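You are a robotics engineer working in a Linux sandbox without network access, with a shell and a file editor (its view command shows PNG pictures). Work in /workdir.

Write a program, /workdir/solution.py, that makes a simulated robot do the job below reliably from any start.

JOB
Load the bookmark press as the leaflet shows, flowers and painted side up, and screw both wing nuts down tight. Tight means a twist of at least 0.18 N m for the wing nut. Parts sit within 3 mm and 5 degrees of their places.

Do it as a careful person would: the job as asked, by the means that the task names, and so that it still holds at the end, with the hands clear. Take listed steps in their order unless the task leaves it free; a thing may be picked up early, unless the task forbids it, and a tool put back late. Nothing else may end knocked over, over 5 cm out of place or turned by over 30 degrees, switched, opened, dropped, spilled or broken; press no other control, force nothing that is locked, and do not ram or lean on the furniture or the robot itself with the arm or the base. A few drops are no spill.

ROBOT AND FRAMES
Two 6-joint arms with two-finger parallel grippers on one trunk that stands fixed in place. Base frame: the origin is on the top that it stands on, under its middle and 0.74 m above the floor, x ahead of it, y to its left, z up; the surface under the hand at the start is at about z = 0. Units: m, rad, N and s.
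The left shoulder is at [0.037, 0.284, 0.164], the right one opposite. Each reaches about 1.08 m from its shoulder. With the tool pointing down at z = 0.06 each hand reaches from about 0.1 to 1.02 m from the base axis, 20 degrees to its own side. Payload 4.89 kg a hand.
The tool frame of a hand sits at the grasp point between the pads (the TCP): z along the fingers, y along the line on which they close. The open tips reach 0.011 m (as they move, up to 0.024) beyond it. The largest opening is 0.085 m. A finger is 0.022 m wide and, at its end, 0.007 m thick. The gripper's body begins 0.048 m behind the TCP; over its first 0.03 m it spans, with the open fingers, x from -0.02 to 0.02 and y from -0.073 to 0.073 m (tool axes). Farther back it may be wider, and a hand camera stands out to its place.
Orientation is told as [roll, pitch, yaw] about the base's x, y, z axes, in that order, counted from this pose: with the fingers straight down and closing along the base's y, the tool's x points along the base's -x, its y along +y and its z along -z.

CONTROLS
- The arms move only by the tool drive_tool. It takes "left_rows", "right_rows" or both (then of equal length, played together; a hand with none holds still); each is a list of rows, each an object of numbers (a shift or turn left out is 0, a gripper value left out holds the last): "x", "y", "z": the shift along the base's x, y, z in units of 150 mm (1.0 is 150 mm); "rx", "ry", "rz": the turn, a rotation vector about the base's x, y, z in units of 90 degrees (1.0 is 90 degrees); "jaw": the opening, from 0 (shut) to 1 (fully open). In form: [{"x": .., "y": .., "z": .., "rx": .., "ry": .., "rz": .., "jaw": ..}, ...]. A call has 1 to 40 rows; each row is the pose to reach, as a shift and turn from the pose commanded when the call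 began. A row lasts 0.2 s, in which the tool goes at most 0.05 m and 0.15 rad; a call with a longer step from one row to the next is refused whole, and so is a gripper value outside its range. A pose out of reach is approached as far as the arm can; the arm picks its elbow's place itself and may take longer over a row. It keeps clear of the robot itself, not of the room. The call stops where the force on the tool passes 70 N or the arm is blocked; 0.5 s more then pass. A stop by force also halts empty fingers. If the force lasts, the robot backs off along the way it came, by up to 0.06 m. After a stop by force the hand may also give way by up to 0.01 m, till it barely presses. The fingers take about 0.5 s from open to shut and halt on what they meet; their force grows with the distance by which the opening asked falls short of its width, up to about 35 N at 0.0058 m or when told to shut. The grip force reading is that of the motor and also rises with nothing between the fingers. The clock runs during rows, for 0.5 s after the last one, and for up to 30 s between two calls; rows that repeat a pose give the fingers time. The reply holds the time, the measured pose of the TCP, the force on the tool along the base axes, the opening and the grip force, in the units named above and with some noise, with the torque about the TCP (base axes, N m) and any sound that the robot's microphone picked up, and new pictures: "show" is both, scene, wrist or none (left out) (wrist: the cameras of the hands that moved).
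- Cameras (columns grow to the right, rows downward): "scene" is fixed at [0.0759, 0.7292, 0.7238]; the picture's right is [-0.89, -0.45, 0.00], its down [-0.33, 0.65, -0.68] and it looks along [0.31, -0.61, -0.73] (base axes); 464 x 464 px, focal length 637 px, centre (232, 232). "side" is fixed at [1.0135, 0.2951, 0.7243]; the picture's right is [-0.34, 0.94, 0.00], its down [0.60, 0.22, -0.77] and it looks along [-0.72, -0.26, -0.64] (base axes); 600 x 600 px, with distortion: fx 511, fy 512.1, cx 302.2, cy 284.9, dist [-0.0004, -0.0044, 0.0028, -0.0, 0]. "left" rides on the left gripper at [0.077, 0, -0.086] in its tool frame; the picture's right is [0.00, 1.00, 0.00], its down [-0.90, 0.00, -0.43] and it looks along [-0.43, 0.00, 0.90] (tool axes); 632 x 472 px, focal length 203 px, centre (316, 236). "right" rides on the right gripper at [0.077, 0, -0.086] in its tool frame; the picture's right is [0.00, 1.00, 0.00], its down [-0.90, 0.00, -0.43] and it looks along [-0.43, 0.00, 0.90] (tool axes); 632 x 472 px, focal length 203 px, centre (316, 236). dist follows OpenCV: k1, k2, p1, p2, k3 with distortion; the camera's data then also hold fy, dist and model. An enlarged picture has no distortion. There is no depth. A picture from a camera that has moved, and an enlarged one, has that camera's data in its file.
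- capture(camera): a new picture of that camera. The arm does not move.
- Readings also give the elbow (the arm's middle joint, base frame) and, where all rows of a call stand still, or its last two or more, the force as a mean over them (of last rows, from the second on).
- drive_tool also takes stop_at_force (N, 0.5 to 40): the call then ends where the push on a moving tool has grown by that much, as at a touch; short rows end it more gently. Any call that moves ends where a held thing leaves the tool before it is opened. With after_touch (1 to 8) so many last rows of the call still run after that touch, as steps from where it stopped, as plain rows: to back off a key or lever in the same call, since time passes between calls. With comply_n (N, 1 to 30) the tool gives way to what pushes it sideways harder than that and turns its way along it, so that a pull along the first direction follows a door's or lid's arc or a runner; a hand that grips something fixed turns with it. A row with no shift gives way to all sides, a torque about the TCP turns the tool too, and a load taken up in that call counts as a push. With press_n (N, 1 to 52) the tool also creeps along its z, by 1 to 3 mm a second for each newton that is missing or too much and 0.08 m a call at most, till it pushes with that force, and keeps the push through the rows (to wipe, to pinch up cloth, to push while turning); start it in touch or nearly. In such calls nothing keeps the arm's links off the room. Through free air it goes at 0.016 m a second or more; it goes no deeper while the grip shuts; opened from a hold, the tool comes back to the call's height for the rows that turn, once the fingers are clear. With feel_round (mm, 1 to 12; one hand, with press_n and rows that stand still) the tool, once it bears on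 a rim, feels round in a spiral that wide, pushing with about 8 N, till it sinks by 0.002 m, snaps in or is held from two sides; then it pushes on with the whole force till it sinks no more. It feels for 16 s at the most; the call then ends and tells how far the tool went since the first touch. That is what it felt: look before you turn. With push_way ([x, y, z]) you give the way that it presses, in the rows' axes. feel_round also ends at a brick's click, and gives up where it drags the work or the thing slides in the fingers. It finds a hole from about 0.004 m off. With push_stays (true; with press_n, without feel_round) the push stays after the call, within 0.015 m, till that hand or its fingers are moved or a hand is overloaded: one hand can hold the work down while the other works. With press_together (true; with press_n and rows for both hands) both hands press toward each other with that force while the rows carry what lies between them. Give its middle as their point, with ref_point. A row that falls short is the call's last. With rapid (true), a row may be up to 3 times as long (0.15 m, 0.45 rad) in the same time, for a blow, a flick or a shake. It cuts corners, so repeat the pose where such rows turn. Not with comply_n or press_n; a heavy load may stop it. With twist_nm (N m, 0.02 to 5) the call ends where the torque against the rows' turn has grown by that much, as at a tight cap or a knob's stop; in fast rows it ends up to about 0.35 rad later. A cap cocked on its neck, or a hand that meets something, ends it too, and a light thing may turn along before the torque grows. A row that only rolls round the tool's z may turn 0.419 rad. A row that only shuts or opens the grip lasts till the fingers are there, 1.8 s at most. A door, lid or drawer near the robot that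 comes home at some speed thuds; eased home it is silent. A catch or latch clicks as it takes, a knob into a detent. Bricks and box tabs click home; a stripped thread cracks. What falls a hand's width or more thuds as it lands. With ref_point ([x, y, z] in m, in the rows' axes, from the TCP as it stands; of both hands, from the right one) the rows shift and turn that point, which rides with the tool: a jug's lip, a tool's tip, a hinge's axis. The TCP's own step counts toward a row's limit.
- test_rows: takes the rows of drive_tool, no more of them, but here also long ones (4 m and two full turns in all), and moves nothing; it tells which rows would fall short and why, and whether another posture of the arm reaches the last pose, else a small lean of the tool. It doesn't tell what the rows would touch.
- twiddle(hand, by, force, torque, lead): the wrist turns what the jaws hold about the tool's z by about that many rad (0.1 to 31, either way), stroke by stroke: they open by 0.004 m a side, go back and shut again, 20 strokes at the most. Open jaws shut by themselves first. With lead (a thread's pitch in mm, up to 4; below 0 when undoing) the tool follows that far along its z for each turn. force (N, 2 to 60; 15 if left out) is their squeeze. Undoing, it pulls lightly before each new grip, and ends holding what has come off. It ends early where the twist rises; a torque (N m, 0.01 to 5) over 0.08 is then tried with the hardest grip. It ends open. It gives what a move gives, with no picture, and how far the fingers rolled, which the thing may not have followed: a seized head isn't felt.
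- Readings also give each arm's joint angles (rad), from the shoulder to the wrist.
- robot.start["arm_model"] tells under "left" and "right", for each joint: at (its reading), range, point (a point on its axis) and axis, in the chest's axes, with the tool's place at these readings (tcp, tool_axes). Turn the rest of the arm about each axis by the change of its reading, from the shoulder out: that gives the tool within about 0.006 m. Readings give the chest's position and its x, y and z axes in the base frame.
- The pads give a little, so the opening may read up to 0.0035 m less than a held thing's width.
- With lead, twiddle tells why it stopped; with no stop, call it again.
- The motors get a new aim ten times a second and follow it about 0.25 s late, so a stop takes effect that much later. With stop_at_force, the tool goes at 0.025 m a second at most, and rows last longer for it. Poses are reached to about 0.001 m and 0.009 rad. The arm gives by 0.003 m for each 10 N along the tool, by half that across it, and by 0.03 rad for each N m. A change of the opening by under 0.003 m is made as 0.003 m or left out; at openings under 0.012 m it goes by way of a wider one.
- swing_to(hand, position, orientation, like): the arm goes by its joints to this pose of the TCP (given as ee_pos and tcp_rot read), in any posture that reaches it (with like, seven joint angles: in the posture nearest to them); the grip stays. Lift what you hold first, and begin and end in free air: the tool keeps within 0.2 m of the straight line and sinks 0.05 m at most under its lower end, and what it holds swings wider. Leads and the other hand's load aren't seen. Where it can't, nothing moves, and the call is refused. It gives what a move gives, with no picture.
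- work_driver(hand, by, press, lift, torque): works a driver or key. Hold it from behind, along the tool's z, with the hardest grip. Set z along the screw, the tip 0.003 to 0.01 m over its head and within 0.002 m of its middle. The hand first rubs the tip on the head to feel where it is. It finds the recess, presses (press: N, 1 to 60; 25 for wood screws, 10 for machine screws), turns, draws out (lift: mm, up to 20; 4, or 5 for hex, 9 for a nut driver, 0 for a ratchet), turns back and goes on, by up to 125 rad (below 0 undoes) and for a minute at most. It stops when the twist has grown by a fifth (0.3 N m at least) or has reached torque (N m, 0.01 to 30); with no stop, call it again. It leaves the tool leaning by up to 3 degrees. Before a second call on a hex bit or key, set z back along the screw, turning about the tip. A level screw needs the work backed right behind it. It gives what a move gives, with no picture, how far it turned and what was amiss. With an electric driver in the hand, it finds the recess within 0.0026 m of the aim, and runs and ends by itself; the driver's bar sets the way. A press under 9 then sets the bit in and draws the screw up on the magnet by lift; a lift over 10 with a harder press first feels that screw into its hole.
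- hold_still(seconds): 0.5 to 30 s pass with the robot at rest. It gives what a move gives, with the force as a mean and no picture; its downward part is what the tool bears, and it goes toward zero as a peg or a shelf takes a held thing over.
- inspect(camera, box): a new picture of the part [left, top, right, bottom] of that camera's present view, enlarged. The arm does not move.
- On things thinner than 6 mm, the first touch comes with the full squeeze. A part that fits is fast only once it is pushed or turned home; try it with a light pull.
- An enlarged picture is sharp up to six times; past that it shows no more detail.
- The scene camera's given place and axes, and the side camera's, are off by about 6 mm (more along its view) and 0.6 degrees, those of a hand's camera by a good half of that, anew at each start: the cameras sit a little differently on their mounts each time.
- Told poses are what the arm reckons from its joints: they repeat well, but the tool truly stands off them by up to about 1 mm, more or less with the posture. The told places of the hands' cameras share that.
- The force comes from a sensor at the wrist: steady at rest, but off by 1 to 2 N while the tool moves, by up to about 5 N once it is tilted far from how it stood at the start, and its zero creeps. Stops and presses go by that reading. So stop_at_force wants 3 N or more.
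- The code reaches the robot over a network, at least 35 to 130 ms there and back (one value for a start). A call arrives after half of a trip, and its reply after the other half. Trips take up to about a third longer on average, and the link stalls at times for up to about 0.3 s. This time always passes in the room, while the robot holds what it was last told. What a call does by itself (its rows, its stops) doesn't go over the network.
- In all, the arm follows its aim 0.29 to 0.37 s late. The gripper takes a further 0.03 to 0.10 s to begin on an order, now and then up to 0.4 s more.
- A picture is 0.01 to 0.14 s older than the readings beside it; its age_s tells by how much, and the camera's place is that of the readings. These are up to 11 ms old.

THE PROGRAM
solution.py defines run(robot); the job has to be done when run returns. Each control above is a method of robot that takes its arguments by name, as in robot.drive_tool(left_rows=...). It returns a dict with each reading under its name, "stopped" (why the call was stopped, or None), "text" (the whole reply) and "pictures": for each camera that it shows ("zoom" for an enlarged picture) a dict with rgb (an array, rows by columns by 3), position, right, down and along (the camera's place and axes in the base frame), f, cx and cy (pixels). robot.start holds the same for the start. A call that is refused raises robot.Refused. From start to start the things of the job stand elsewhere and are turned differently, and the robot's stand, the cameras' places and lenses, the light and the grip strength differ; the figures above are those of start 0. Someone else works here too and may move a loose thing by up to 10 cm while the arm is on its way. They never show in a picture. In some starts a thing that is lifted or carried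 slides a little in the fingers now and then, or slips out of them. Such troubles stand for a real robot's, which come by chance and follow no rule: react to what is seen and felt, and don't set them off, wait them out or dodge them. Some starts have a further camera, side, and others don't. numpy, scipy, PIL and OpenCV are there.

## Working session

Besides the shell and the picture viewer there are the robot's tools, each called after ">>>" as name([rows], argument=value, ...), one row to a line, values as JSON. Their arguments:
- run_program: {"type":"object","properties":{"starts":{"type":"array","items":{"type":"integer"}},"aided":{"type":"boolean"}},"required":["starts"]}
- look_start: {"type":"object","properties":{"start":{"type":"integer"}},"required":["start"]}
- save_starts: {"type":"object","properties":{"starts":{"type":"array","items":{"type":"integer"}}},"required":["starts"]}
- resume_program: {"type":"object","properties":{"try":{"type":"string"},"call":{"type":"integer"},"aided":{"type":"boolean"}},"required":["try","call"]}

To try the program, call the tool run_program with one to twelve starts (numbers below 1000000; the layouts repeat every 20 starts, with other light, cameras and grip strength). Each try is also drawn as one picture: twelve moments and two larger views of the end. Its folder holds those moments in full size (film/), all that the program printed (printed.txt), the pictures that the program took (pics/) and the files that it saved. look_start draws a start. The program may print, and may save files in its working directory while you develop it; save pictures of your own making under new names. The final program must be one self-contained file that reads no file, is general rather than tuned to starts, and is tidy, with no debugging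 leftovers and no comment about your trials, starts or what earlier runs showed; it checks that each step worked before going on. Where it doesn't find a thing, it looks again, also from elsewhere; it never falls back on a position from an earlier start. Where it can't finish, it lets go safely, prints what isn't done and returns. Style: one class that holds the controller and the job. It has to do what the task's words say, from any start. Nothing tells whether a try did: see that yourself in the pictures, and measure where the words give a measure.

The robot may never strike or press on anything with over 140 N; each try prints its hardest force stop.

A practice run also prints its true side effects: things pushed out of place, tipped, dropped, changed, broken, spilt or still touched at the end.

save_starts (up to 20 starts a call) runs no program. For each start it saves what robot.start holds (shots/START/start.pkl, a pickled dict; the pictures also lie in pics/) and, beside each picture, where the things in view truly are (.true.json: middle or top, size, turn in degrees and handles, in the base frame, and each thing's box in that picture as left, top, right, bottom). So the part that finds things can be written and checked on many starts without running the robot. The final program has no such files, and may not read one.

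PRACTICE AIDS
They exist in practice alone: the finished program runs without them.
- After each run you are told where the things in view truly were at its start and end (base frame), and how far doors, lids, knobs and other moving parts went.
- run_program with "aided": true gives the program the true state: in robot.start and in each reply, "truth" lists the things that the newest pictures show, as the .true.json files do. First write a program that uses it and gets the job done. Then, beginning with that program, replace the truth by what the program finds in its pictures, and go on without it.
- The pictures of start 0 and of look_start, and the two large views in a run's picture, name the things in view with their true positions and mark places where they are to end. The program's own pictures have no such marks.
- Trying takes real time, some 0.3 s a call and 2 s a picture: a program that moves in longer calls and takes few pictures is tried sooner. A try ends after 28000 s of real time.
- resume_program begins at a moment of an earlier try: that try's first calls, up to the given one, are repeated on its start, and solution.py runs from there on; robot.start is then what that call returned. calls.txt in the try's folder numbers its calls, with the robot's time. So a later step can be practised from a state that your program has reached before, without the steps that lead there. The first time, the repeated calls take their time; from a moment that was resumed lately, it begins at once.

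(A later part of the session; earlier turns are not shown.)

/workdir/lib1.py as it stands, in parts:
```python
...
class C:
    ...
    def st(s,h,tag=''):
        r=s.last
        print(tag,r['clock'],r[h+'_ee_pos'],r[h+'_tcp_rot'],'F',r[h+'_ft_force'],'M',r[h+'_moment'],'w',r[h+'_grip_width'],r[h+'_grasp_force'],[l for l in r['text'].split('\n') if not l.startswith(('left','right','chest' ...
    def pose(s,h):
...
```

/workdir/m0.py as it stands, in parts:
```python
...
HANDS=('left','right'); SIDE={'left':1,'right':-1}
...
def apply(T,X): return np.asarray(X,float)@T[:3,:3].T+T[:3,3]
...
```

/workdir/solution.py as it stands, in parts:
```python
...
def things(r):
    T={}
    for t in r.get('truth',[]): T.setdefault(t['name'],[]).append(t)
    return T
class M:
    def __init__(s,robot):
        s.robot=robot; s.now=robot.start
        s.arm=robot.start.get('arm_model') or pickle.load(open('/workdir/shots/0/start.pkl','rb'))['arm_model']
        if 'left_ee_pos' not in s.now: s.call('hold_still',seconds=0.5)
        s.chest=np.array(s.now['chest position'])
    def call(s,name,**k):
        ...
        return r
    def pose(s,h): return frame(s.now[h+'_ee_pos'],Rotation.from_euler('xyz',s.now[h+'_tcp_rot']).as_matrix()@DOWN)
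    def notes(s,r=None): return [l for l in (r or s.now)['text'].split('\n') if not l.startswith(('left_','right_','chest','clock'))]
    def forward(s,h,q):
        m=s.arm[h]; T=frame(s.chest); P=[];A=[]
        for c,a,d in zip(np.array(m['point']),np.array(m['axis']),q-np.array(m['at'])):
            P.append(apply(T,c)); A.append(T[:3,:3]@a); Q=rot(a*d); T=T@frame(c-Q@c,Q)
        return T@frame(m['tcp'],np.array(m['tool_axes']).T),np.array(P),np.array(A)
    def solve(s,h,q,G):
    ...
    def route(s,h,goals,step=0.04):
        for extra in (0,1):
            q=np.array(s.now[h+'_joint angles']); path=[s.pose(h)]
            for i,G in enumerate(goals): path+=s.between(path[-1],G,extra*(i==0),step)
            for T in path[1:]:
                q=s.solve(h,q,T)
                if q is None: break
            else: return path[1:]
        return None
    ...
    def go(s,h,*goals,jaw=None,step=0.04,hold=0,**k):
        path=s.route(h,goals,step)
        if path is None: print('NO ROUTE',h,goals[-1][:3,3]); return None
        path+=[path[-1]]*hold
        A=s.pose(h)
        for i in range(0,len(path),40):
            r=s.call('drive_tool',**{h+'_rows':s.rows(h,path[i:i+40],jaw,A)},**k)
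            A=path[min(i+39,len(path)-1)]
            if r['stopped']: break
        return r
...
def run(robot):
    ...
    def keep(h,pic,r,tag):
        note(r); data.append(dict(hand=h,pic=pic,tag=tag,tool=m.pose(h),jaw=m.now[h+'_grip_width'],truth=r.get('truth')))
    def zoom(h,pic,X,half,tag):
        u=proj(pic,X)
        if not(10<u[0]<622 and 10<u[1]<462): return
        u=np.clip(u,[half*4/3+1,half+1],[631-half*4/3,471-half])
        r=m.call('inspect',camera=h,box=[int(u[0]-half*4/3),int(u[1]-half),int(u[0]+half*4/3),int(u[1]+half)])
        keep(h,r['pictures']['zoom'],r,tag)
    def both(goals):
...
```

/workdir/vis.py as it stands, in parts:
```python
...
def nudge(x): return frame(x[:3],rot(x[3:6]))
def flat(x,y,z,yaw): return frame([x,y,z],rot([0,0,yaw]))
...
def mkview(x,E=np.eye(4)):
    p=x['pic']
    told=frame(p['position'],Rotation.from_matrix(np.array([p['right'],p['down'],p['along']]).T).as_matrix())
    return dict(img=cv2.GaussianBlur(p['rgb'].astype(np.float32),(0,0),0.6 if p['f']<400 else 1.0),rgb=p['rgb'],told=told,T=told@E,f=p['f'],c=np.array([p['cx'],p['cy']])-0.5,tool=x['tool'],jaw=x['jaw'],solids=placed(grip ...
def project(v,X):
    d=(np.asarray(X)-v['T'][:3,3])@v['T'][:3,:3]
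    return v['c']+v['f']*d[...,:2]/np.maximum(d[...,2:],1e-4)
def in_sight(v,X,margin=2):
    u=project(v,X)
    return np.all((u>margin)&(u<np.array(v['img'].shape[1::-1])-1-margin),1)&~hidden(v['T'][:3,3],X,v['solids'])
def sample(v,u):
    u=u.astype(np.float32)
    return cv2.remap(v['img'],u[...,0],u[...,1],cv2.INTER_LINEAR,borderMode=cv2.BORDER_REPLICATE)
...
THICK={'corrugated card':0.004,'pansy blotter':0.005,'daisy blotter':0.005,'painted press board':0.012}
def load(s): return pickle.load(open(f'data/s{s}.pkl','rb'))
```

View /workdir/v/a3.png

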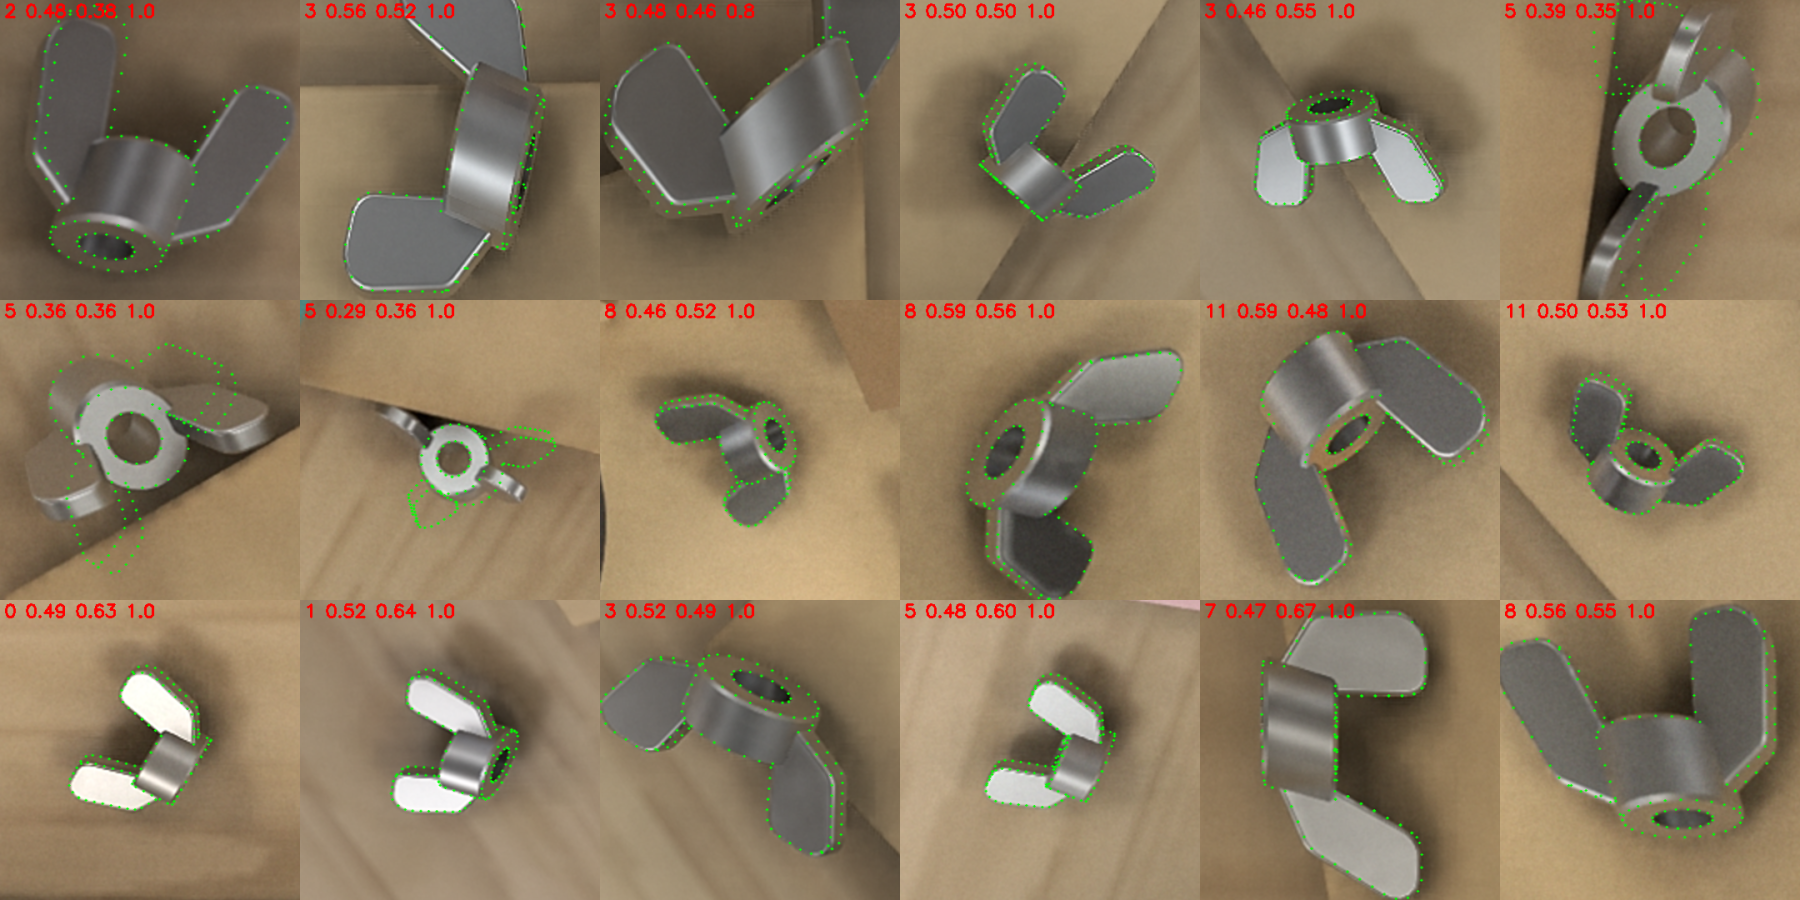

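```bash
cd /workdir; cat > t6.py <<'EOF'
from nut import *
CAL=pickle.load(open('data/cal.pkl','rb'))
def chroma(c):
    l=np.log(np.asarray(c,np.float32)+4); return np.stack([l[...,0]-l[...,1],l[...,2]-l[...,1],l[...,1]],-1)
S={}
for s in range(20):
    D=load(s)
    for h in HANDS:
        V=[mkview(x,nudge(CAL[s,h])) for x in D['data'] if x['tag']=='survey' and x['hand']==h]
        def col(v,X):
            ok=in_sight(v,X); return chroma(sample(v,project(v,X[ok])[None])[0]) if ok.sum()>3 else None
        g=np.stack(np.meshgrid(np.arange(0.14,0.46,0.01),np.arange(-0.1,0.45,0.01)*SIDE[h],[0]),-1).reshape(-1,3)
        W=[np.median(col(v,g),0) for v in V]; w=np.median(W[:3],0)
        S.setdefault('wood abs',[]).append(w); S.setdefault('wood var',[]).extend(np.array(W)-w)
        for t in D['known']:
            for v in V:
                if t['name'] in THICK or t['name']=='bookmark press base':
                    z=0.019+THICK.get(t['name'],0.001); P=flat(*t['centre'][:2],z,t['yaw']*DEG)
                    X=np.array([[x,y,0] for x in np.arange(-0.088,0.09,0.008) for y in (-0.022,0.022)])
                    c=col(v,apply(P,X))
                    if c is not None and len(c)>30 and np.linalg.norm(P[:2,3]-v['T'][:2,3])<0.3: S.setdefault(t['name'],[]).append(np.median(c,0)-w)
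                if t['name']=='wing nut' and t['tilt']==90:
                    P=flat(*t['centre'],t['yaw']*DEG); X=np.array([[x*k,y,0.0015] for x,y in((0.011,-0.004),(0.009,0),(0.002,0.005)) for k in(-1,1)])
                    c=col(v,apply(P,X))
                    if c is not None and np.linalg.norm(P[:2,3]-v['T'][:2,3])<0.3: S.setdefault('nut',[]).append(np.median(c,0)-w)
                if 'leaflet' in t['name'] and v is V[0]:
                    P=flat(*t['centre'][:2],0,(t['yaw']+90)*DEG); X=np.array([[-0.0965+0.5*u,y,0.866*u] for u in np.arange(0.01,0.12,0.01) for y in np.arange(-0.2,0.2,0.01)])
                    c=col(v,apply(P,X))
                    if c is not None: S.setdefault('leaflet',[]).append(np.median(c,0)-w)
for k,a in S.items():
    a=np.array(a); print(f'{k:22}',len(a),np.percentile(a,[0,50,100],axis=0).T.round(2).tolist())
EOF
python3 t6.py | sed 's/0000[0-9]*//g; s/9999[0-9]*//g'
```

```text
wood abs               40 [[0.1, 0.16, 0.19], [-0.31, -0.25, -0.22], [4.77, 4.93, 5.12]]
wood var               240 [[-0.02, 0.0, 0.03], [-0.03, 0.0, 0.03], [-0.16, 0.0, 0.18]]
bookmark press base    55 [[0.11, 0.17, 0.21], [-0.25, -0.2, -0.06], [-0.18, 0.01, 0.17]]
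corrugated card        359 [[0.04, 0.05, 0.07], [-0.07, -0.06, -0.04], [-0.3, -0.1, 0.08]]
daisy blotter          115 [[0.02, 0.04, 0.05], [0.25, 0.26, 0.28], [0.06, 0.24, 0.43]]
nut                    140 [[-0.17, -0.13, 0.01], [0.01, 0.22, 0.28], [-0.89, -0.13, 0.64]]
leaflet                40 [[-0.1, -0.09, -0.08], [0.12, 0.14, 0.16], [-0.42, -0.16, 0.11]]
pansy blotter          116 [[-0.16, -0.11, -0.1], [0.15, 0.16, 0.18], [0.25, 0.41, 0.56]]
painted press board    113 [[-0.75, -0.69, -0.6], [0.2, 0.22, 0.23], [-0.13, 0.05, 0.23]]
```

```bash
cd /workdir; head -12 runs/015_start0/printed.txt | cut -c1-260; cat > core.py <<'EOF'
"""Load the bookmark press in the leaflet's order and screw both wing nuts tight.

Poses are 4 x 4 matrices in the base frame. Things are found by matching the edges of their
shapes to the pictures of the hand cameras, which are calibrated on the sheets first.
"""
import itertools

import cv2
import numpy as np
from numpy.linalg import inv, norm
from scipy.optimize import least_squares
from scipy.spatial.transform import Rotation

DEG = np.pi / 180
UP = np.array([0.0, 0.0, 1.0])
DOWN = np.diag([-1.0, 1.0, -1.0])
SIDE = {"left": 1, "right": -1}

# The layers from the base up, as the leaflet shows them.
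ORDER = ("card", "pansy blotter", "card", "daisy blotter", "card", "painted board")
THICKNESS = {"base": 0.020, "card": 0.004, "pansy blotter": 0.005, "daisy blotter": 0.005, "painted board": 0.012}
# Colours as (log red/green, log blue/green), counted from the table's wood.
TINT = {"base": (0.17, -0.19), "card": (0.055, -0.06), "pansy blotter": (-0.115, 0.16), "daisy blotter": (0.04, 0.26),
        "painted board": (-0.68, 0.22), "steel": (-0.13, 0.22), "leaflet": (-0.09, 0.14)}

BOARD_TOP, RAIL_TOP = 0.009, 0.019
SHEET_WIDTH = 0.056
BOLT_X, BOLT_TOP, THREAD_PITCH = 0.078, 0.063, 0.001
NUT_SPAN, NUT_HEIGHT = 0.032, 0.018
WING_MM = [(4.5, 1.3), (12.2, 4.8), (12.9, 5.8), (16, 14.4), (15.9, 15.7), (15.1, 17.2), (13.8, 18), (9.3, 18),
           (8.2, 17.4), (7.5, 16.2), (4.5, 5.6)]
TWIST = 0.40       # N m, well over the 0.18 that counts as tight
HOLD_DOWN = 25     # N on the nut, so that the loose press does not turn along
TRAVEL_Z = 0.12

# Where the left hand looks from (x, y, z, yaw in degrees); the right hand mirrors it.
OVERVIEW = ((0.39, 0.15, 0.24, 0), (0.37, 0.33, 0.22, 0), (0.34, 0.26, 0.22, 110), (0.34, 0.26, 0.22, -110))
CLOSE_VIEWS = ((0.36, 0.27, 0.13, -110), (0.41, 0.24, 0.13, 0), (0.36, 0.27, 0.13, 110))


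# ---------------------------------------------------------------- poses

def rot(vector):
    return cv2.Rodrigues(np.asarray(vector, float))[0]


def unrot(matrix):
    return Rotation.from_matrix(matrix).as_rotvec()


def wrap(angle):
    return (angle + np.pi) % (2 * np.pi) - np.pi


def frame(place=(0, 0, 0), axes=np.eye(3)):
    pose = np.eye(4)
    pose[:3, :3], pose[:3, 3] = axes, place
    return pose


def level(x, y, z, yaw=0.0):
    return frame([x, y, z], rot(UP * yaw))


def tool_at(place, yaw=0.0, pitch=0.0, bank=0.0):
    """A pose with the fingers down; a positive pitch leans the hand so that its camera rises."""
    return frame(place, rot(UP * yaw) @ rot([bank, 0, 0]) @ rot([0, pitch, 0]) @ DOWN)


def apply(pose, points):
    return np.asarray(points, float) @ pose[:3, :3].T + pose[:3, 3]


def shifted(pose, by):
    return frame(pose[:3, 3] + by, pose[:3, :3])


def heading(pose):
    return np.arctan2(pose[1, 0], pose[0, 0])


def tilt(pose):
    return np.arccos(np.clip(pose[2, 2], -1, 1))


def gap(a, b):
    """Distance and angle between two poses."""
    return norm(a[:3, 3] - b[:3, 3]), norm(unrot(a[:3, :3] @ b[:3, :3].T))


def lean_and_yaw(tool):
    back = -tool[:3, 2]
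    lean = np.cross(UP, back) * np.arctan2(norm(back[:2]), back[2]) / max(norm(back[:2]), 1e-12)
    return lean, heading(rot(-lean) @ tool[:3, :3] @ DOWN)


def between(start, goal, step, long_way=False):
    """Tool poses, one for each row, from start to goal."""
    (lean, yaw), (goal_lean, goal_yaw) = lean_and_yaw(start), lean_and_yaw(goal)
    turn, shift = wrap(goal_yaw - yaw), goal[:3, 3] - start[:3, 3]
    turn -= long_way * 2 * np.pi * np.sign(turn)
    count = int(max(norm(shift) / step, (abs(turn) + norm(goal_lean - lean)) / 0.14)) + 1
    return [frame(start[:3, 3] + shift * t, rot(lean + (goal_lean - lean) * t) @ rot(UP * (yaw + turn * t)) @ DOWN)
            for t in np.arange(1, count + 1) / count]


# ---------------------------------------------------------------- shapes

def box(x0, x1, y0, y1):
    return np.array([[x0, y0], [x1, y0], [x1, y1], [x0, y1]])


def circle(radius, x=0.0, corners=16):
    angles = np.arange(corners) * 2 * np.pi / corners
    return np.c_[x + radius * np.cos(angles), radius * np.sin(angles)]


def prism(polygon, low, high, spacing=None, place=np.eye(4), rims=(-1, 1)):
    """A convex prism as bounding planes and edge samples (point, tangent, both face normals, smoothness).

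    With no height it is the rim of a hole; with no spacing it only hides things.
    """
    corner = np.c_[polygon, np.zeros(len(polygon))]
    side = np.roll(corner, -1, 0) - corner
    tangent = side / norm(side, axis=1, keepdims=True)
    normal = np.cross(tangent, UP)
    planes = np.r_[np.c_[normal, -np.sum(normal * corner, 1)], [[0, 0, 1, -high], [0, 0, -1, low]]] @ inv(place)

    def fractions(length):
        count = max(1, round(length / spacing))
        return (np.arange(count) + 0.5) / count

    samples = []
    for i in range(len(corner) if spacing else 0):
        for rim in rims:
            start, wall = corner[i] + UP * (high if rim > 0 else low), normal[i] if high > low else UP * rim
            samples += [[start + t * side[i], tangent[i], wall, UP * rim, 0 * UP] for t in fractions(norm(side[i]))]
        if high > low:
            smooth = UP * (normal[i - 1] @ normal[i] > 0.3)
            samples += [[corner[i] + UP * (low + t * (high - low)), UP, normal[i - 1], normal[i], smooth]
                        for t in fractions(high - low)]
    edges = np.array(samples, float).reshape(-1, 5, 3)
    edges[:, :4] = edges[:, :4] @ place[:3, :3].T
    edges[:, 0] += place[:3, 3]
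    return {"solids": [planes] if high > low else [], "edges": edges}


def join(*parts):
    return {"solids": [solid for part in parts for solid in part["solids"]],
            "edges": np.concatenate([part["edges"] for part in parts])}


def solids_at(shape, pose):
    return [solid @ inv(pose) for solid in shape["solids"]]


def slab_shape(kind):
    """The base or a sheet; the origin is the middle of its top."""
    if kind == "base":
        return prism(box(-0.0998, 0.0998, -0.0348, 0.0348), -THICKNESS[kind], -0.0006, 0.005)
    holes = [prism(circle(0.0036, x), 0, 0, 0.005, rims=[1]) for x in (-BOLT_X, BOLT_X)]
    return join(prism(box(-0.0949, 0.0949, -0.0279, 0.0279), -THICKNESS[kind], 0, 0.005), *holes)


def bolt_shape(length):
    """The free end of a bolt; the origin is the middle of its top."""
    return join(prism(circle(0.003), -length, -0.0008, 0.002, rims=[1]),
                prism(circle(0.0022), -0.0008, 0, 0.002, rims=[1]))


def nut_shape():
    """A wing nut about its middle: x from wing tip to wing tip, z from the boss to the wings."""
    wing, foot = np.array(WING_MM) / 1000 - [0, NUT_HEIGHT / 2], 0.0001 - NUT_HEIGHT / 2
    wings = [prism(wing, -0.0012, 0.0012, 0.0016, frame(axes=rot(UP * yaw) @ rot([np.pi / 2, 0, 0])))
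             for yaw in (0, np.pi)]
    bore = [prism(circle(0.0035), z, z, 0.002, rims=[rim]) for z, rim in ((foot, -1), (-0.001, 1))]
    return join(prism(circle(0.0068, corners=24), foot, -0.001, 0.0016), *wings, *bore)


def finger_reach(opening):
    """How far the finger tips stand beyond the TCP."""
    return np.sqrt(0.05715 ** 2 - (opening / 2 - 0.0054) ** 2) - 0.0329


def finger_corners(opening):
    return np.array([[x, y * opening / 2, finger_reach(opening)] for x in (-0.011, 0.011) for y in (-1, 1)])


def gripper_shape(opening):
    tip, half = finger_reach(opening), opening / 2
    parts = [prism(box(-0.04, 0.04, -0.045, 0.045), -0.15, -0.064)]
    for mirror in (level(0, 0, 0), level(0, 0, 0, np.pi)):
        parts += [prism(box(-0.012, 0.012, half, half + 0.009), tip - 0.04, tip + 0.001, place=mirror),
                  prism(box(-0.012, 0.012, half + 0.005, half + 0.016), tip - 0.04, tip - 0.008, place=mirror),
                  prism(box(-0.02, 0.02, min(half, 0.01 + opening / 5), half + 0.03), -0.09, tip - 0.04, place=mirror)]
    return join(*parts)


def hidden(eye, points, solids):
    """Which points have a solid between them and the eye."""
    covered = np.zeros(len(points), bool)
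    for solid in solids:
        a, b = points @ solid[:, :3].T + solid[:, 3] + 1e-4, solid[:, :3] @ eye + solid[:, 3] + 1e-4
        crossing = a / (a - b + 1e-15)
        enter = np.where((a > 0) & (b <= 0), crossing, 0).max(1)
        leave = np.where((a <= 0) & (b > 0), crossing, 1).min(1)
        covered |= (enter < leave) & ~((a > 0) & (b > 0)).any(1)
    return covered


def outline(shape, pose, eye):
    """The points and tangents of the edges that a shape turns to the eye."""
    edges, eye = shape["edges"], apply(inv(pose), eye)
    one, other = (np.sum(edges[:, k] * (eye - edges[:, 0]), 1) > 0 for k in (2, 3))
    edges = edges[np.where(edges[:, 4, 2] > 0, one ^ other, one | other)]
    edges = edges[~hidden(eye, edges[:, 0], shape["solids"])]
    return apply(pose, edges[:, 0]), edges[:, 1] @ pose[:3, :3].T


# ---------------------------------------------------------------- pictures

def project(view, points):
    seen = apply(inv(view["camera"]), points)
    return view["centre"] + view["f"] * seen[..., :2] / np.maximum(seen[..., 2:], 1e-4)


def in_sight(view, points):
    pixels = project(view, points)
    inside = np.all((pixels > 2) & (pixels < np.array(view["image"].shape[1::-1]) - 3), 1)
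    return inside & ~hidden(view["camera"][:3, 3], points, view["solids"])


def sample(image, pixels):
    return cv2.remap(image, pixels.astype(np.float32), None, cv2.INTER_LINEAR, borderMode=cv2.BORDER_REPLICATE)


def chroma(colours):
    logs = np.log(colours + 4)
    return logs[..., ::2] - logs[..., 1:2]


def top_view(view, middle, half, cell):
    """The picture redrawn on a level square (columns along x, rows along y), where it is valid, and its points."""
    steps = np.arange(-half, half + cell / 2, cell)
    points = np.stack(np.broadcast_arrays(middle[0] + steps[None], middle[1] + steps[:, None], middle[2]), -1)
    blur = int(cell * view["f"] / norm(view["camera"][:3, 3] - middle)) | 1
    image = sample(cv2.blur(view["image"], (blur, blur)), project(view, points))
    coarse = points[::3, ::3]
    valid = in_sight(view, coarse.reshape(-1, 3)).reshape(coarse.shape[:2]).astype(np.uint8)
    valid = cv2.resize(valid, image.shape[1::-1], interpolation=cv2.INTER_NEAREST)
    return image, cv2.erode(valid, np.ones((3, 3))) > 0, points


def search(view, shape, guesses, radius, cell):
    """Slide guessed poses, all at one place, over the picture; yield the best matches first."""
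    middle, eye = guesses[0][:3, 3], view["camera"][:3, 3]
    span, rim = int(radius / cell), int(1.15 * norm(shape["edges"][:, 0], axis=1).max() / cell) + 8
    image, valid, _ = top_view(view, middle, (span + rim) * cell, cell)
    image = np.log(cv2.GaussianBlur(image, (0, 0), 0.7) + 12)
    dx, dy = (cv2.Sobel(image, cv2.CV_32F, *order, scale=1 / 8) for order in ((1, 0), (0, 1)))
    slope = [norm(dx * float(np.cos(a)) + dy * float(np.sin(a)), axis=2) for a in np.arange(8) * np.pi / 8]
    contrast = [(slope[k] - slope[k - 4]) / (slope[k] + slope[k - 4] + 0.04) for k in range(8)]
    contrast = [np.where(valid, cv2.dilate(c, np.ones((2, 2))), np.float32(0.1)) for c in contrast]

    def cells(points):
        return (eye + (points - eye) * (middle[2] - eye[2]) / (points[:, 2:] - eye[2]) - middle)[:, :2] / cell

    matches, size = [], 2 * span + 1
    for guess in guesses:
        points, tangents = outline(shape, guess, eye)
        along = cells(points + 1e-4 * tangents) - cells(points)
        ways = np.round(np.arctan2(along[:, 0], -along[:, 1]) * 8 / np.pi).astype(int) % 8
        total = np.zeros((size, size), np.float32)
        for (i, j), way in zip(np.clip(np.round(cells(points) + 0.5).astype(int) + rim, 0, 2 * rim), ways):
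            total += contrast[way][j:j + size, i:i + size]
        peaks = (total == cv2.dilate(total, np.ones((9, 9)))) & (total > max(0.2 * len(points), 0.5 * total.max()))
        matches += [(total[j, i] / len(points), shifted(guess, [(i - span) * cell, (j - span) * cell, 0]))
                    for j, i in zip(*np.nonzero(peaks))]
    given = []
    for _, pose in sorted(matches, key=lambda match: -match[0])[:400]:
        if all(norm(pose[:3, 3] - old[:3, 3]) > 6 * cell or np.sum(pose[:3, :3] * old[:3, :3]) < 2.9 for old in given):
            given.append(pose)
            yield pose


def edge_offsets(view, points, tangents, reach):
    """For each edge point: how far off the picture's edge lies, its strength, in which direction, within what reach."""
    pixels = project(view, points)
    along = project(view, points + 1e-4 * tangents) - pixels
    along /= norm(along, axis=1, keepdims=True) + 1e-12
    across = along[:, ::-1] * [-1, 1]
    way = np.stack([np.sum((project(view, points + 1e-4 * axis) - pixels) * across, 1) for axis in np.eye(3)], 1) / 1e-4
    scale = norm(way, axis=1) + 1e-9
    limit = np.maximum(reach * scale, 1.2)[:, None]
    steps = np.arange(-np.ceil(limit.max()) - 1.5, np.ceil(limit.max()) + 1.6, 0.5)
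    profile = sum(sample(view["image"], (pixels + k * along)[:, None] + steps[:, None] * across[:, None])
                  for k in (-1, 0, 1)) / 3
    slope, steps = norm(profile[:, 2:] - profile[:, :-2], axis=2), steps[2:-2]
    before, here, after = slope[:, :-2], slope[:, 1:-1], slope[:, 2:]
    strength = here / (here + 0.025 * (profile.mean((1, 2))[:, None] + 40))
    strength *= (here >= before) & (here > after) & (np.abs(steps) <= limit)
    best = np.arange(len(points)), (strength ** 2 * np.exp(-(steps / limit) ** 2)).argmax(1)
    fraction = 0.25 * (after - before)[best] / ((2 * here - before - after)[best] + 1e-9)
    offset = steps[best[1]] + np.clip(fraction, -0.25, 0.25)
    return offset / scale, strength[best], way / scale[:, None], limit[:, 0] / scale


def fit(views, shape, guess, freedom, reach=0.003):
    """Pull a shape onto the pictures' edges, moving about as much as freedom allows in its own six axes.

    Returns the pose and how well the edges bear it out, from 0 to 1.
    """
    pose, prior = guess, np.kron(np.eye(2), guess[:3, :3].T) / np.array(freedom)[:, None]
    for reach in np.geomspace(reach, 0.0004, 7):
        rows = [prior]
        wanted = [prior @ np.r_[guess[:3, 3] - pose[:3, 3], unrot(guess[:3, :3] @ pose[:3, :3].T)]]
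        support, share = [], 0
        for view in views:
            points, tangents = outline(shape, pose, view["camera"][:3, 3])
            seen = in_sight(view, points)
            if seen.sum() < 8:
                continue
            offset, strength, way, limit = edge_offsets(view, points[seen], tangents[seen], reach)
            weight = strength / np.hypot(limit, 3 * offset)
            rows.append(np.c_[way, np.cross(points[seen] - pose[:3, 3], way)] * weight[:, None])
            wanted.append(offset * weight)
            support.append(strength * np.exp(-(1.5 * offset / limit) ** 2))
            share = max(share, seen.mean())
        if not support:
            return guess, 0.0
        change = np.linalg.lstsq(np.vstack(rows), np.concatenate(wanted), rcond=None)[0]
        pose = frame(pose[:3, 3] + change[:3], rot(change[3:]) @ pose[:3, :3])
    return pose, np.concatenate(support).mean() * min(1, share / 0.4)


class BookmarkPress:
    """Drives both arms through the job. A step that did not work raises RuntimeError and is tried anew."""

    def __init__(self, robot):
        self.robot, self.now = robot, robot.start
        self.arms = robot.start["arm_model"]
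        self.shapes = {kind: slab_shape(kind) for kind in THICKNESS}
        self.nut = nut_shape()
        self.mount = {hand: np.eye(4) for hand in SIDE}   # how each camera truly sits on its told place
        self.wood = {}            # the table's colour in each camera
        self.leaflet = None       # the middle of its foot
        self.middle = 0.0         # y of the table's middle
        self.press = None
        self.loose = []           # (kind, pose) of the sheets that are still to be laid
        self.stages = {}          # flat spots on each rest board, to stand a nut on
        self.stack = ["base"]
        self.nuts = {}            # bolt end (-1 or 1): the hand that put a nut on it
        self.tight = set()
        self.taken_at = {}        # hand: the tool's pose where it took what it holds
        self.last_nut = None      # where a loose nut was last seen or put

    # ------------------------------------------------------------ readings and the arms' geometry

    def call(self, control, **arguments):
        try:
            reply = getattr(self.robot, control)(**arguments)
        except self.robot.Refused as refusal:
            raise RuntimeError(f"{control} was refused: {refusal}") from refusal
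        if "left_ee_pos" in reply:
            self.now = reply
        return reply

    def pose(self, hand):
        return frame(self.now[hand + "_ee_pos"], Rotation.from_euler("xyz", self.now[hand + "_tcp_rot"]).as_matrix() @ DOWN)

    def opening(self, hand):
        return float(np.clip(self.now[hand + "_grip_width"], 0, 0.085))

    def stack_top(self):
        return sum(THICKNESS[kind] for kind in self.stack)

    def forward(self, hand, angles):
        """The tool's pose and each joint's point and axis at these angles."""
        arm, link = self.arms[hand], frame(self.now["chest position"], np.transpose(self.now["chest axes"]))
        points, axes = [], []
        for point, axis, angle in zip(np.array(arm["point"]), np.array(arm["axis"]), angles - arm["at"]):
            points.append(apply(link, point))
            axes.append(link[:3, :3] @ axis)
            turn = rot(axis * angle)
            link = link @ frame(point - turn @ point, turn)
        return link @ frame(arm["tcp"], np.transpose(arm["tool_axes"])), np.array(points), np.array(axes)

    def joints_for(self, hand, angles, goal):
        """The angles near these that put the tool at the goal, or None."""
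        low, high = np.transpose(self.arms[hand]["range"])
        for _ in range(20):
            tool, points, axes = self.forward(hand, angles)
            miss = np.r_[goal[:3, 3] - tool[:3, 3], unrot(goal[:3, :3] @ tool[:3, :3].T)]
            if norm(miss) < 1e-3:
                return angles if np.all((angles > low + 0.02) & (angles < high - 0.02) | (low == high)) else None
            jacobian = np.vstack([np.cross(axes, tool[:3, 3] - points).T, axes.T])
            change = jacobian.T @ np.linalg.solve(jacobian @ jacobian.T + 1e-5 * np.eye(6), miss)
            angles = angles + change * min(1, 0.3 / np.abs(change).max())
        return None

    def clearance(self, hand, angles, opening):
        """The least room between the arm, as a set of balls, and the table, its sides, the leaflet and the press."""
        tool, points, _ = self.forward(hand, angles)
        half = opening / 2
        fingers = [[0, s * (half + 0.005), z, radius] for s in (-1, 1) for z, radius in ((0.005, 0.009), (-0.02, 0.013))]
        body = [[0, s * y, z, 0.02] for s in (-1, 1) for y, z in ((half + 0.008, -0.045), (half / 2 + 0.032, -0.07))]
        body += [[0, 0, z, 0.038] for z in (-0.095, -0.125, -0.16, -0.2)] + [[0, 0, -0.242, 0.058], [0.072, 0, -0.1, 0.03]]
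        balls = np.array(fingers + body)
        centres = np.r_[apply(tool, balls[:, :3]), np.linspace(points[3], points[4], 5), points[5:6]]
        radii = np.r_[balls[:, 3], [0.06] * 6]
        room = [(centres[:, 2] - radii)[len(fingers):] - RAIL_TOP, 0.65 - radii - np.abs(centres[:, 1] - self.middle)]
        solids = []
        if self.leaflet is not None:
            wedge = np.array([[0, 0], [0.2, 0], [0.2, 0.27], [0.155, 0.27]])
            solids += solids_at(prism(wedge, -0.22, 0.22), self.leaflet @ frame(axes=rot([np.pi / 2, 0, 0])))
        room += [(centres @ solid[:, :3].T + solid[:, 3]).max(1) - radii for solid in solids]
        if self.press is not None:
            solid = solids_at(prism(box(-0.1, 0.1, -0.035, 0.035), 0, self.stack_top() + 0.012), self.press)[0]
            room.append(((centres @ solid[:, :3].T + solid[:, 3]).max(1) - radii)[len(fingers):])
        return np.concatenate(room).min()

    # ------------------------------------------------------------ moving

    def route(self, hand, goals, opening=None, step=0.04):
        """Row poses through the goals that keep within the joints' ranges and off the room, or None."""
        opening = self.opening(hand) if opening is None else opening
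        for long_way in (False, True):
            angles, path = np.array(self.now[hand + "_joint angles"]), [self.pose(hand)]
            least = min(0, self.clearance(hand, angles, opening) - 0.001)
            for goal in goals:
                high = min(path[-1][2, 3], goal[2, 3]) > TRAVEL_Z - 0.015
                legs = between(path[-1], goal, step, long_way and high and gap(path[-1], goal)[1] > 0.3)
                long_way = long_way and len(legs) < 22
                path += legs
            for pose in path[1:]:
                angles = self.joints_for(hand, angles, pose)
                if angles is None or self.clearance(hand, angles, opening) < least:
                    break
            else:
                return path[1:]
        return None

    @staticmethod
    def rows(start, path):
        moves = (np.r_[(pose[:3, 3] - start[:3, 3]) / 0.15, unrot(pose[:3, :3] @ start[:3, :3].T) / (np.pi / 2)]
                 for pose in path)
        return [dict(zip(("x", "y", "z", "rx", "ry", "rz"), move.tolist())) for move in moves]

    def plan(self, hand, goal, *further, opening=None):
        """A path over the things on the table to the goal, from which the further poses can be reached, or None."""
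        start = self.pose(hand)
        rise, above = (shifted(pose, UP * max(0, TRAVEL_Z - pose[2, 3])) for pose in (start, goal))
        hub = tool_at([0.36, 0.18 * SIDE[hand], 0.25])
        for goals in ([rise, above, goal], [rise, hub, above, goal]):
            path = self.route(hand, goals + list(further), opening)
            if path:
                rows = self.rows(start, path[::-1][::len(path) // 40 + 1][::-1])
                if not any("short" in key for key in self.call("test_rows", **{hand + "_rows": rows})):
                    ends = [i for i, pose in enumerate(path) if max(gap(pose, goal)) < 1e-6]
                    return path[:ends[0] + 1]
        return None

    def follow(self, hand, path, **options):
        """Drive along a path; True if the call was stopped."""
        start, path = self.pose(hand), path + path[-1:]
        for i in range(0, len(path), 40):
            if self.call("drive_tool", **{hand + "_rows": self.rows(start, path[i:i + 40])}, **options)["stopped"]:
                return True
            start = path[i:i + 40][-1]
        distance, angle = gap(self.pose(hand), path[-1])
        if distance > 0.008 or angle > 0.05:
            raise RuntimeError(f"the {hand} hand fell short of its goal")
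        return False

    def travel(self, hand, goal, *further):
        path = self.plan(hand, goal, *further)
        if path is None or self.follow(hand, path):
            raise RuntimeError(f"the {hand} hand has no clear way")

    def move(self, hand, goal):
        path = self.route(hand, [goal])
        if path is None or self.follow(hand, path):
            raise RuntimeError(f"the {hand} hand has no clear way")

    def rise(self, hand, height):
        self.move(hand, shifted(self.pose(hand), UP * max(0, height - self.pose(hand)[2, 3])))

    def settle(self, hand, goal):
        """Move, then take out what the joints' play leaves over."""
        for _ in range(4):
            self.move(hand, goal)
            distance, angle = gap(self.pose(hand), goal)
            if distance < 0.0003 and angle < 0.003:
                break

    def lower(self, hand, goal, gently=0.008, force=3):
        """Go straight to the goal, slowly at the end; True if a touch ended it."""
        start = self.pose(hand)
        near = shifted(goal, UP * np.clip(start[2, 3] - goal[2, 3], 0, gently))
        return self.follow(hand, between(start, near, 0.004) + between(near, goal, 0.001), stop_at_force=force)

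    def turn(self, hand, angle, pace, sink=0.0, **options):
        """Turn the hand about the vertical; True if the call was stopped."""
        steps = np.linspace(0, 1, int(abs(angle) / pace) + 2)[1:]
        rows = [{"rz": float(angle * t / (np.pi / 2)), "z": float(-sink * t / 0.15)} for t in steps]
        return bool(self.call("drive_tool", **{hand + "_rows": rows}, **options)["stopped"])

    def grip(self, hand, opening):
        self.call("drive_tool", **{hand + "_rows": [{"jaw": opening / 0.085}] * 2})
        return self.opening(hand)

    def park(self, hand):
        rest = tool_at([0.38, 0.33 * SIDE[hand], 0.45])
        if gap(self.pose(hand), rest)[0] > 0.02:
            self.travel(hand, rest)

    def choose(self, hand):
        """Give this hand the table."""
        self.park("right" if hand == "left" else "left")
        return hand

    def hands_for(self, place):
        return ("left", "right") if place[1] > 0 else ("right", "left")

    def let_go(self, hand):
        """Put what the hand holds back where it came from, open and rise."""
        origin = self.taken_at.pop(hand, None)
        if origin is not None and self.opening(hand) > 0.01:
            try:
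                self.travel(hand, shifted(origin, UP * 0.03))
                self.lower(hand, origin)
            except RuntimeError:
                self.lower(hand, shifted(self.pose(hand), UP * (0.02 - self.pose(hand)[2, 3])))
        if self.pose(hand)[2, 3] < TRAVEL_Z:
            self.grip(hand, float(np.clip(self.opening(hand) + 0.012, 0.042, 0.085)))
            self.rise(hand, TRAVEL_Z)

    def persist(self, tries, step, *arguments):
        """Do a step; after a mishap, free the hands and do it anew."""
        for left in reversed(range(tries)):
            try:
                return step(*arguments)
            except RuntimeError:
                for hand in SIDE:
                    self.let_go(hand)
                if not left:
                    raise

    # ------------------------------------------------------------ looking

    def view(self, hand, picture):
        image, centre = picture["rgb"].astype(np.float32), np.array([picture["cx"], picture["cy"]]) - 0.5
        f = picture["f"]
        if picture.get("dist") is not None:
            lens, ideal = (np.array([[f, 0, centre[0]], [0, fy, centre[1]], [0, 0, 1]]) for fy in (picture["fy"], f))
            image = cv2.undistort(image, lens, np.array(picture["dist"], float), None, ideal)
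        axes = Rotation.from_matrix(np.column_stack([picture[key] for key in ("right", "down", "along")]))
        told = frame(picture["position"], axes.as_matrix())
        return {"hand": hand, "image": cv2.GaussianBlur(image, (0, 0), 0.6), "f": f, "centre": centre, "told": told,
                "camera": told @ self.mount[hand], "solids": solids_at(gripper_shape(self.opening(hand)), self.pose(hand))}

    def look(self, hand):
        return self.view(hand, self.call("capture", camera=hand)["pictures"][hand])

    def magnify(self, view, point, size):
        """An enlarged picture of about this size (m) round a point."""
        whole = np.array(view["image"].shape[1::-1])
        pixels = np.ptp(project(view, point + size / 2 * np.r_[np.eye(3), -np.eye(3)]), axis=0).max()
        half = whole / 2 * np.clip(pixels / whole[1], 1 / 6, 0.9)
        middle = np.clip(project(view, point), half + 1, whole - half - 1)
        reply = self.call("inspect", camera=view["hand"], box=np.r_[middle - half, middle + half].astype(int).tolist())
        zoom = self.view(view["hand"], reply["pictures"]["zoom"])
        return dict(zoom, image=cv2.GaussianBlur(zoom["image"], (0, 0), 0.8), solids=view["solids"])

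    def survey(self, hand, stations):
        self.choose(hand)
        self.grip(hand, 0.085)
        views = []
        for x, y, z, yaw in stations:
            self.travel(hand, tool_at([x, y * SIDE[hand], z], yaw * DEG * SIDE[hand]))
            views.append(self.look(hand))
        return views

    def tints(self, view, points):
        """The colours at those of the points that are in sight."""
        seen = points[in_sight(view, points)]
        if not len(seen):
            return np.zeros((0, 2))
        return chroma(sample(view["image"], project(view, seen)[None])[0]) - self.wood.get(view["hand"], 0)

    def find_slabs(self, view, kind, guesses, radius):
        """The sheets of this kind (or the base) near the guessed poses, the clearest first."""
        border = np.array([[x, y, 0] for x in np.linspace(-0.088, 0.088, 23) for y in (-0.022, 0.022)])
        tolerance = 0.035 + 0.12 * norm(TINT[kind]) + 0.06 * (kind == "base")

        def coloured(pose):
            tints = self.tints(view, apply(pose, border))
            return len(tints) > 10 and norm(np.median(tints, 0) - TINT[kind]) < tolerance

        matches = itertools.islice(filter(coloured, search(view, self.shapes[kind], guesses, radius, 0.002)), 6)
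        fits = [fit([view], self.shapes[kind], pose, (0.01, 0.01, 0.004, 0.02, 0.03, 0.05), 0.004) for pose in matches]
        found = []
        for pose, support in sorted(fits, key=lambda result: -result[1]):
            if support > 0.45 and all(np.any(np.abs(apply(inv(old), pose[:3, 3]))[:2] > (0.15, 0.04)) for old in found):
                found.append(pose)
        return found

    def any_way_round(self, view, kind, x, y, floor, radius):
        guesses = [level(x, y, floor + THICKNESS[kind], yaw * DEG) for yaw in range(-87, 91, 3)]
        return self.find_slabs(view, kind, guesses, radius)

    def calibrate(self, hand, views, sheets):
        """Find how the camera sits, such that all its views agree on where the sheets lie."""
        marks = []
        for view, (index, (kind, pose)) in itertools.product(views, enumerate(sheets)):
            for seen in self.find_slabs(view, kind, [pose @ level(0, 0, 0, a * DEG) for a in (0, -1.5, 1.5)], 0.02)[:1]:
                points, tangents = outline(self.shapes[kind], seen, view["camera"][:3, 3])
                shown = in_sight(view, points)
                offset, strength, way, _ = edge_offsets(view, points[shown], tangents[shown], 0.0004)
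                marks.append((view["told"], index, apply(inv(seen), points[shown]),
                              apply(inv(view["camera"]), points[shown] + way * offset[:, None]),
                              way @ view["camera"][:3, :3] * strength[:, None]))
        if len(marks) < 8:
            raise RuntimeError(f"the {hand} camera shows too few sheets to be calibrated")

        def unpack(values):
            return frame(values[:3], rot(values[3:6])), [
                level(pose[0, 3] + x, pose[1, 3] + y, RAIL_TOP + THICKNESS[kind], heading(pose) + yaw)
                for (kind, pose), (x, y, yaw) in zip(sheets, values[6:].reshape(-1, 3))]

        def misses(values):
            mount, poses = unpack(values)
            return 1000 * np.concatenate([np.sum((apply(inv(told @ mount) @ poses[index], points) - seen) * way, 1)
                                          for told, index, points, seen, way in marks] + [0.05 * values])

        result = least_squares(misses, np.zeros(6 + 3 * len(sheets)), loss="cauchy", f_scale=0.4, x_scale=0.001)
        if np.median(np.abs(result.fun)) > 0.35:
            raise RuntimeError(f"the {hand} camera's views do not agree")
        self.mount[hand], poses = unpack(result.x)
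        for view in views:
            view["camera"] = view["told"] @ self.mount[hand]
        return [(kind, pose) for (kind, _), pose in zip(sheets, poses)]

    def find_leaflet(self, views):
        """The foot of the leaflet: a long strip of paper with bare wood before and beside it."""
        cell, paper, count = 0.004, 0, 1e-3
        for view in views:
            image, valid, points = top_view(view, np.array([0.5, 0, 0]), 0.45, cell)
            tints = chroma(image) - self.wood[view["hand"]]
            paper, count = paper + valid * (tints @ TINT["leaflet"] > 0.5 * norm(TINT["leaflet"]) ** 2), count + valid
        pattern = np.zeros((125, 12), np.float32)
        pattern[10:115, :6], pattern[:, 6:], pattern[10:115, 6:] = -1, -1, 1
        match = cv2.filter2D((paper / count - 0.5).astype(np.float32), -1, pattern, borderType=cv2.BORDER_CONSTANT)
        match[np.abs(points[..., 0] - 0.5) > 0.13] = 0
        if match.max() < 0.25 * pattern.size:
            raise RuntimeError("the leaflet was not found")
        x, y, _ = points.reshape(-1, 3)[match.argmax()]
        self.leaflet = level(x - cell, y, 0)

    def take_stock(self):
        """Look the table over: the sheets, the cameras' mounts, the leaflet and the press."""
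        overviews, self.loose = [], []
        for hand, side in SIDE.items():
            views = self.survey(hand, OVERVIEW + CLOSE_VIEWS)
            table = np.array([[x, y * side, 0] for x in np.arange(0.14, 0.46, 0.01) for y in np.arange(-0.1, 0.45, 0.01)])
            self.wood[hand] = self.wood.get(hand, 0) + np.median(np.vstack([self.tints(v, table) for v in views[:4]]), 0)
            sheets = []
            for view, kind in itertools.product(views[:2], sorted(set(ORDER))):
                for pose in self.any_way_round(view, kind, 0.34, 0.3 * side, RAIL_TOP, 0.24):
                    if all(gap(pose, old)[0] > 0.05 for _, old in sheets):
                        sheets.append((kind, pose))
            sheets = self.calibrate(hand, views, sheets)
            outer = max((pose for _, pose in sheets), key=lambda pose: pose[1, 3] * side)
            self.stages[hand] = [apply(outer, [-0.008, -inward * side, 0]) for inward in (0, 0.05)]
            self.loose += sheets
            overviews += views[:4]
        self.middle = np.mean([spots[0][1] for spots in self.stages.values()])
        self.find_leaflet(overviews)
        for view in overviews:
            for pose in self.any_way_round(view, "base", 0.32, self.middle, 0, 0.2)[:1]:
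                self.press = level(*pose[:2, 3], 0, heading(pose))
                return
        raise RuntimeError("the press was not found")

    def see_press(self, view):
        """Find the press by its top layer; False if this view does not show it."""
        kind, (x, y) = self.stack[-1], self.press[:2, 3]
        found = (self.find_slabs(view, kind, [level(x, y, self.stack_top(), heading(self.press))], 0.008)
                 or self.any_way_round(view, kind, x, y, self.stack_top() - THICKNESS[kind], 0.15))
        for pose in found:
            if abs(pose[2, 3] - self.stack_top()) < 0.005:
                yaw = heading(self.press) + wrap(2 * (heading(pose) - heading(self.press))) / 2
                self.press = level(*pose[:2, 3], 0, yaw)
                return True
        return False

    def bolt(self, end):
        return apply(self.press, [end * BOLT_X, 0, BOLT_TOP])

    def see_bolt(self, view, end):
        """The top of a bolt, from an enlarged picture; None if it is not where the press's pose puts it."""
        shape, guess = bolt_shape(min(0.02, BOLT_TOP - self.stack_top() - 0.002)), frame(self.bolt(end))
        zoom = self.magnify(view, guess[:3, 3] - 0.005 * UP, 0.04)
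        starts = [guess, *itertools.islice(search(zoom, shape, [guess], 0.003, 0.0003), 2)]
        pose, support = max((fit([zoom], shape, start, (0.003, 0.003) + (1e-5,) * 4, 0.001) for start in starts),
                            key=lambda result: result[1])
        return pose[:3, 3] if support > 0.35 else None

    def hover_over_press(self, hand, station, held):
        """Go to station(), which follows the press, and find the press from there; held() gives the hand's load."""
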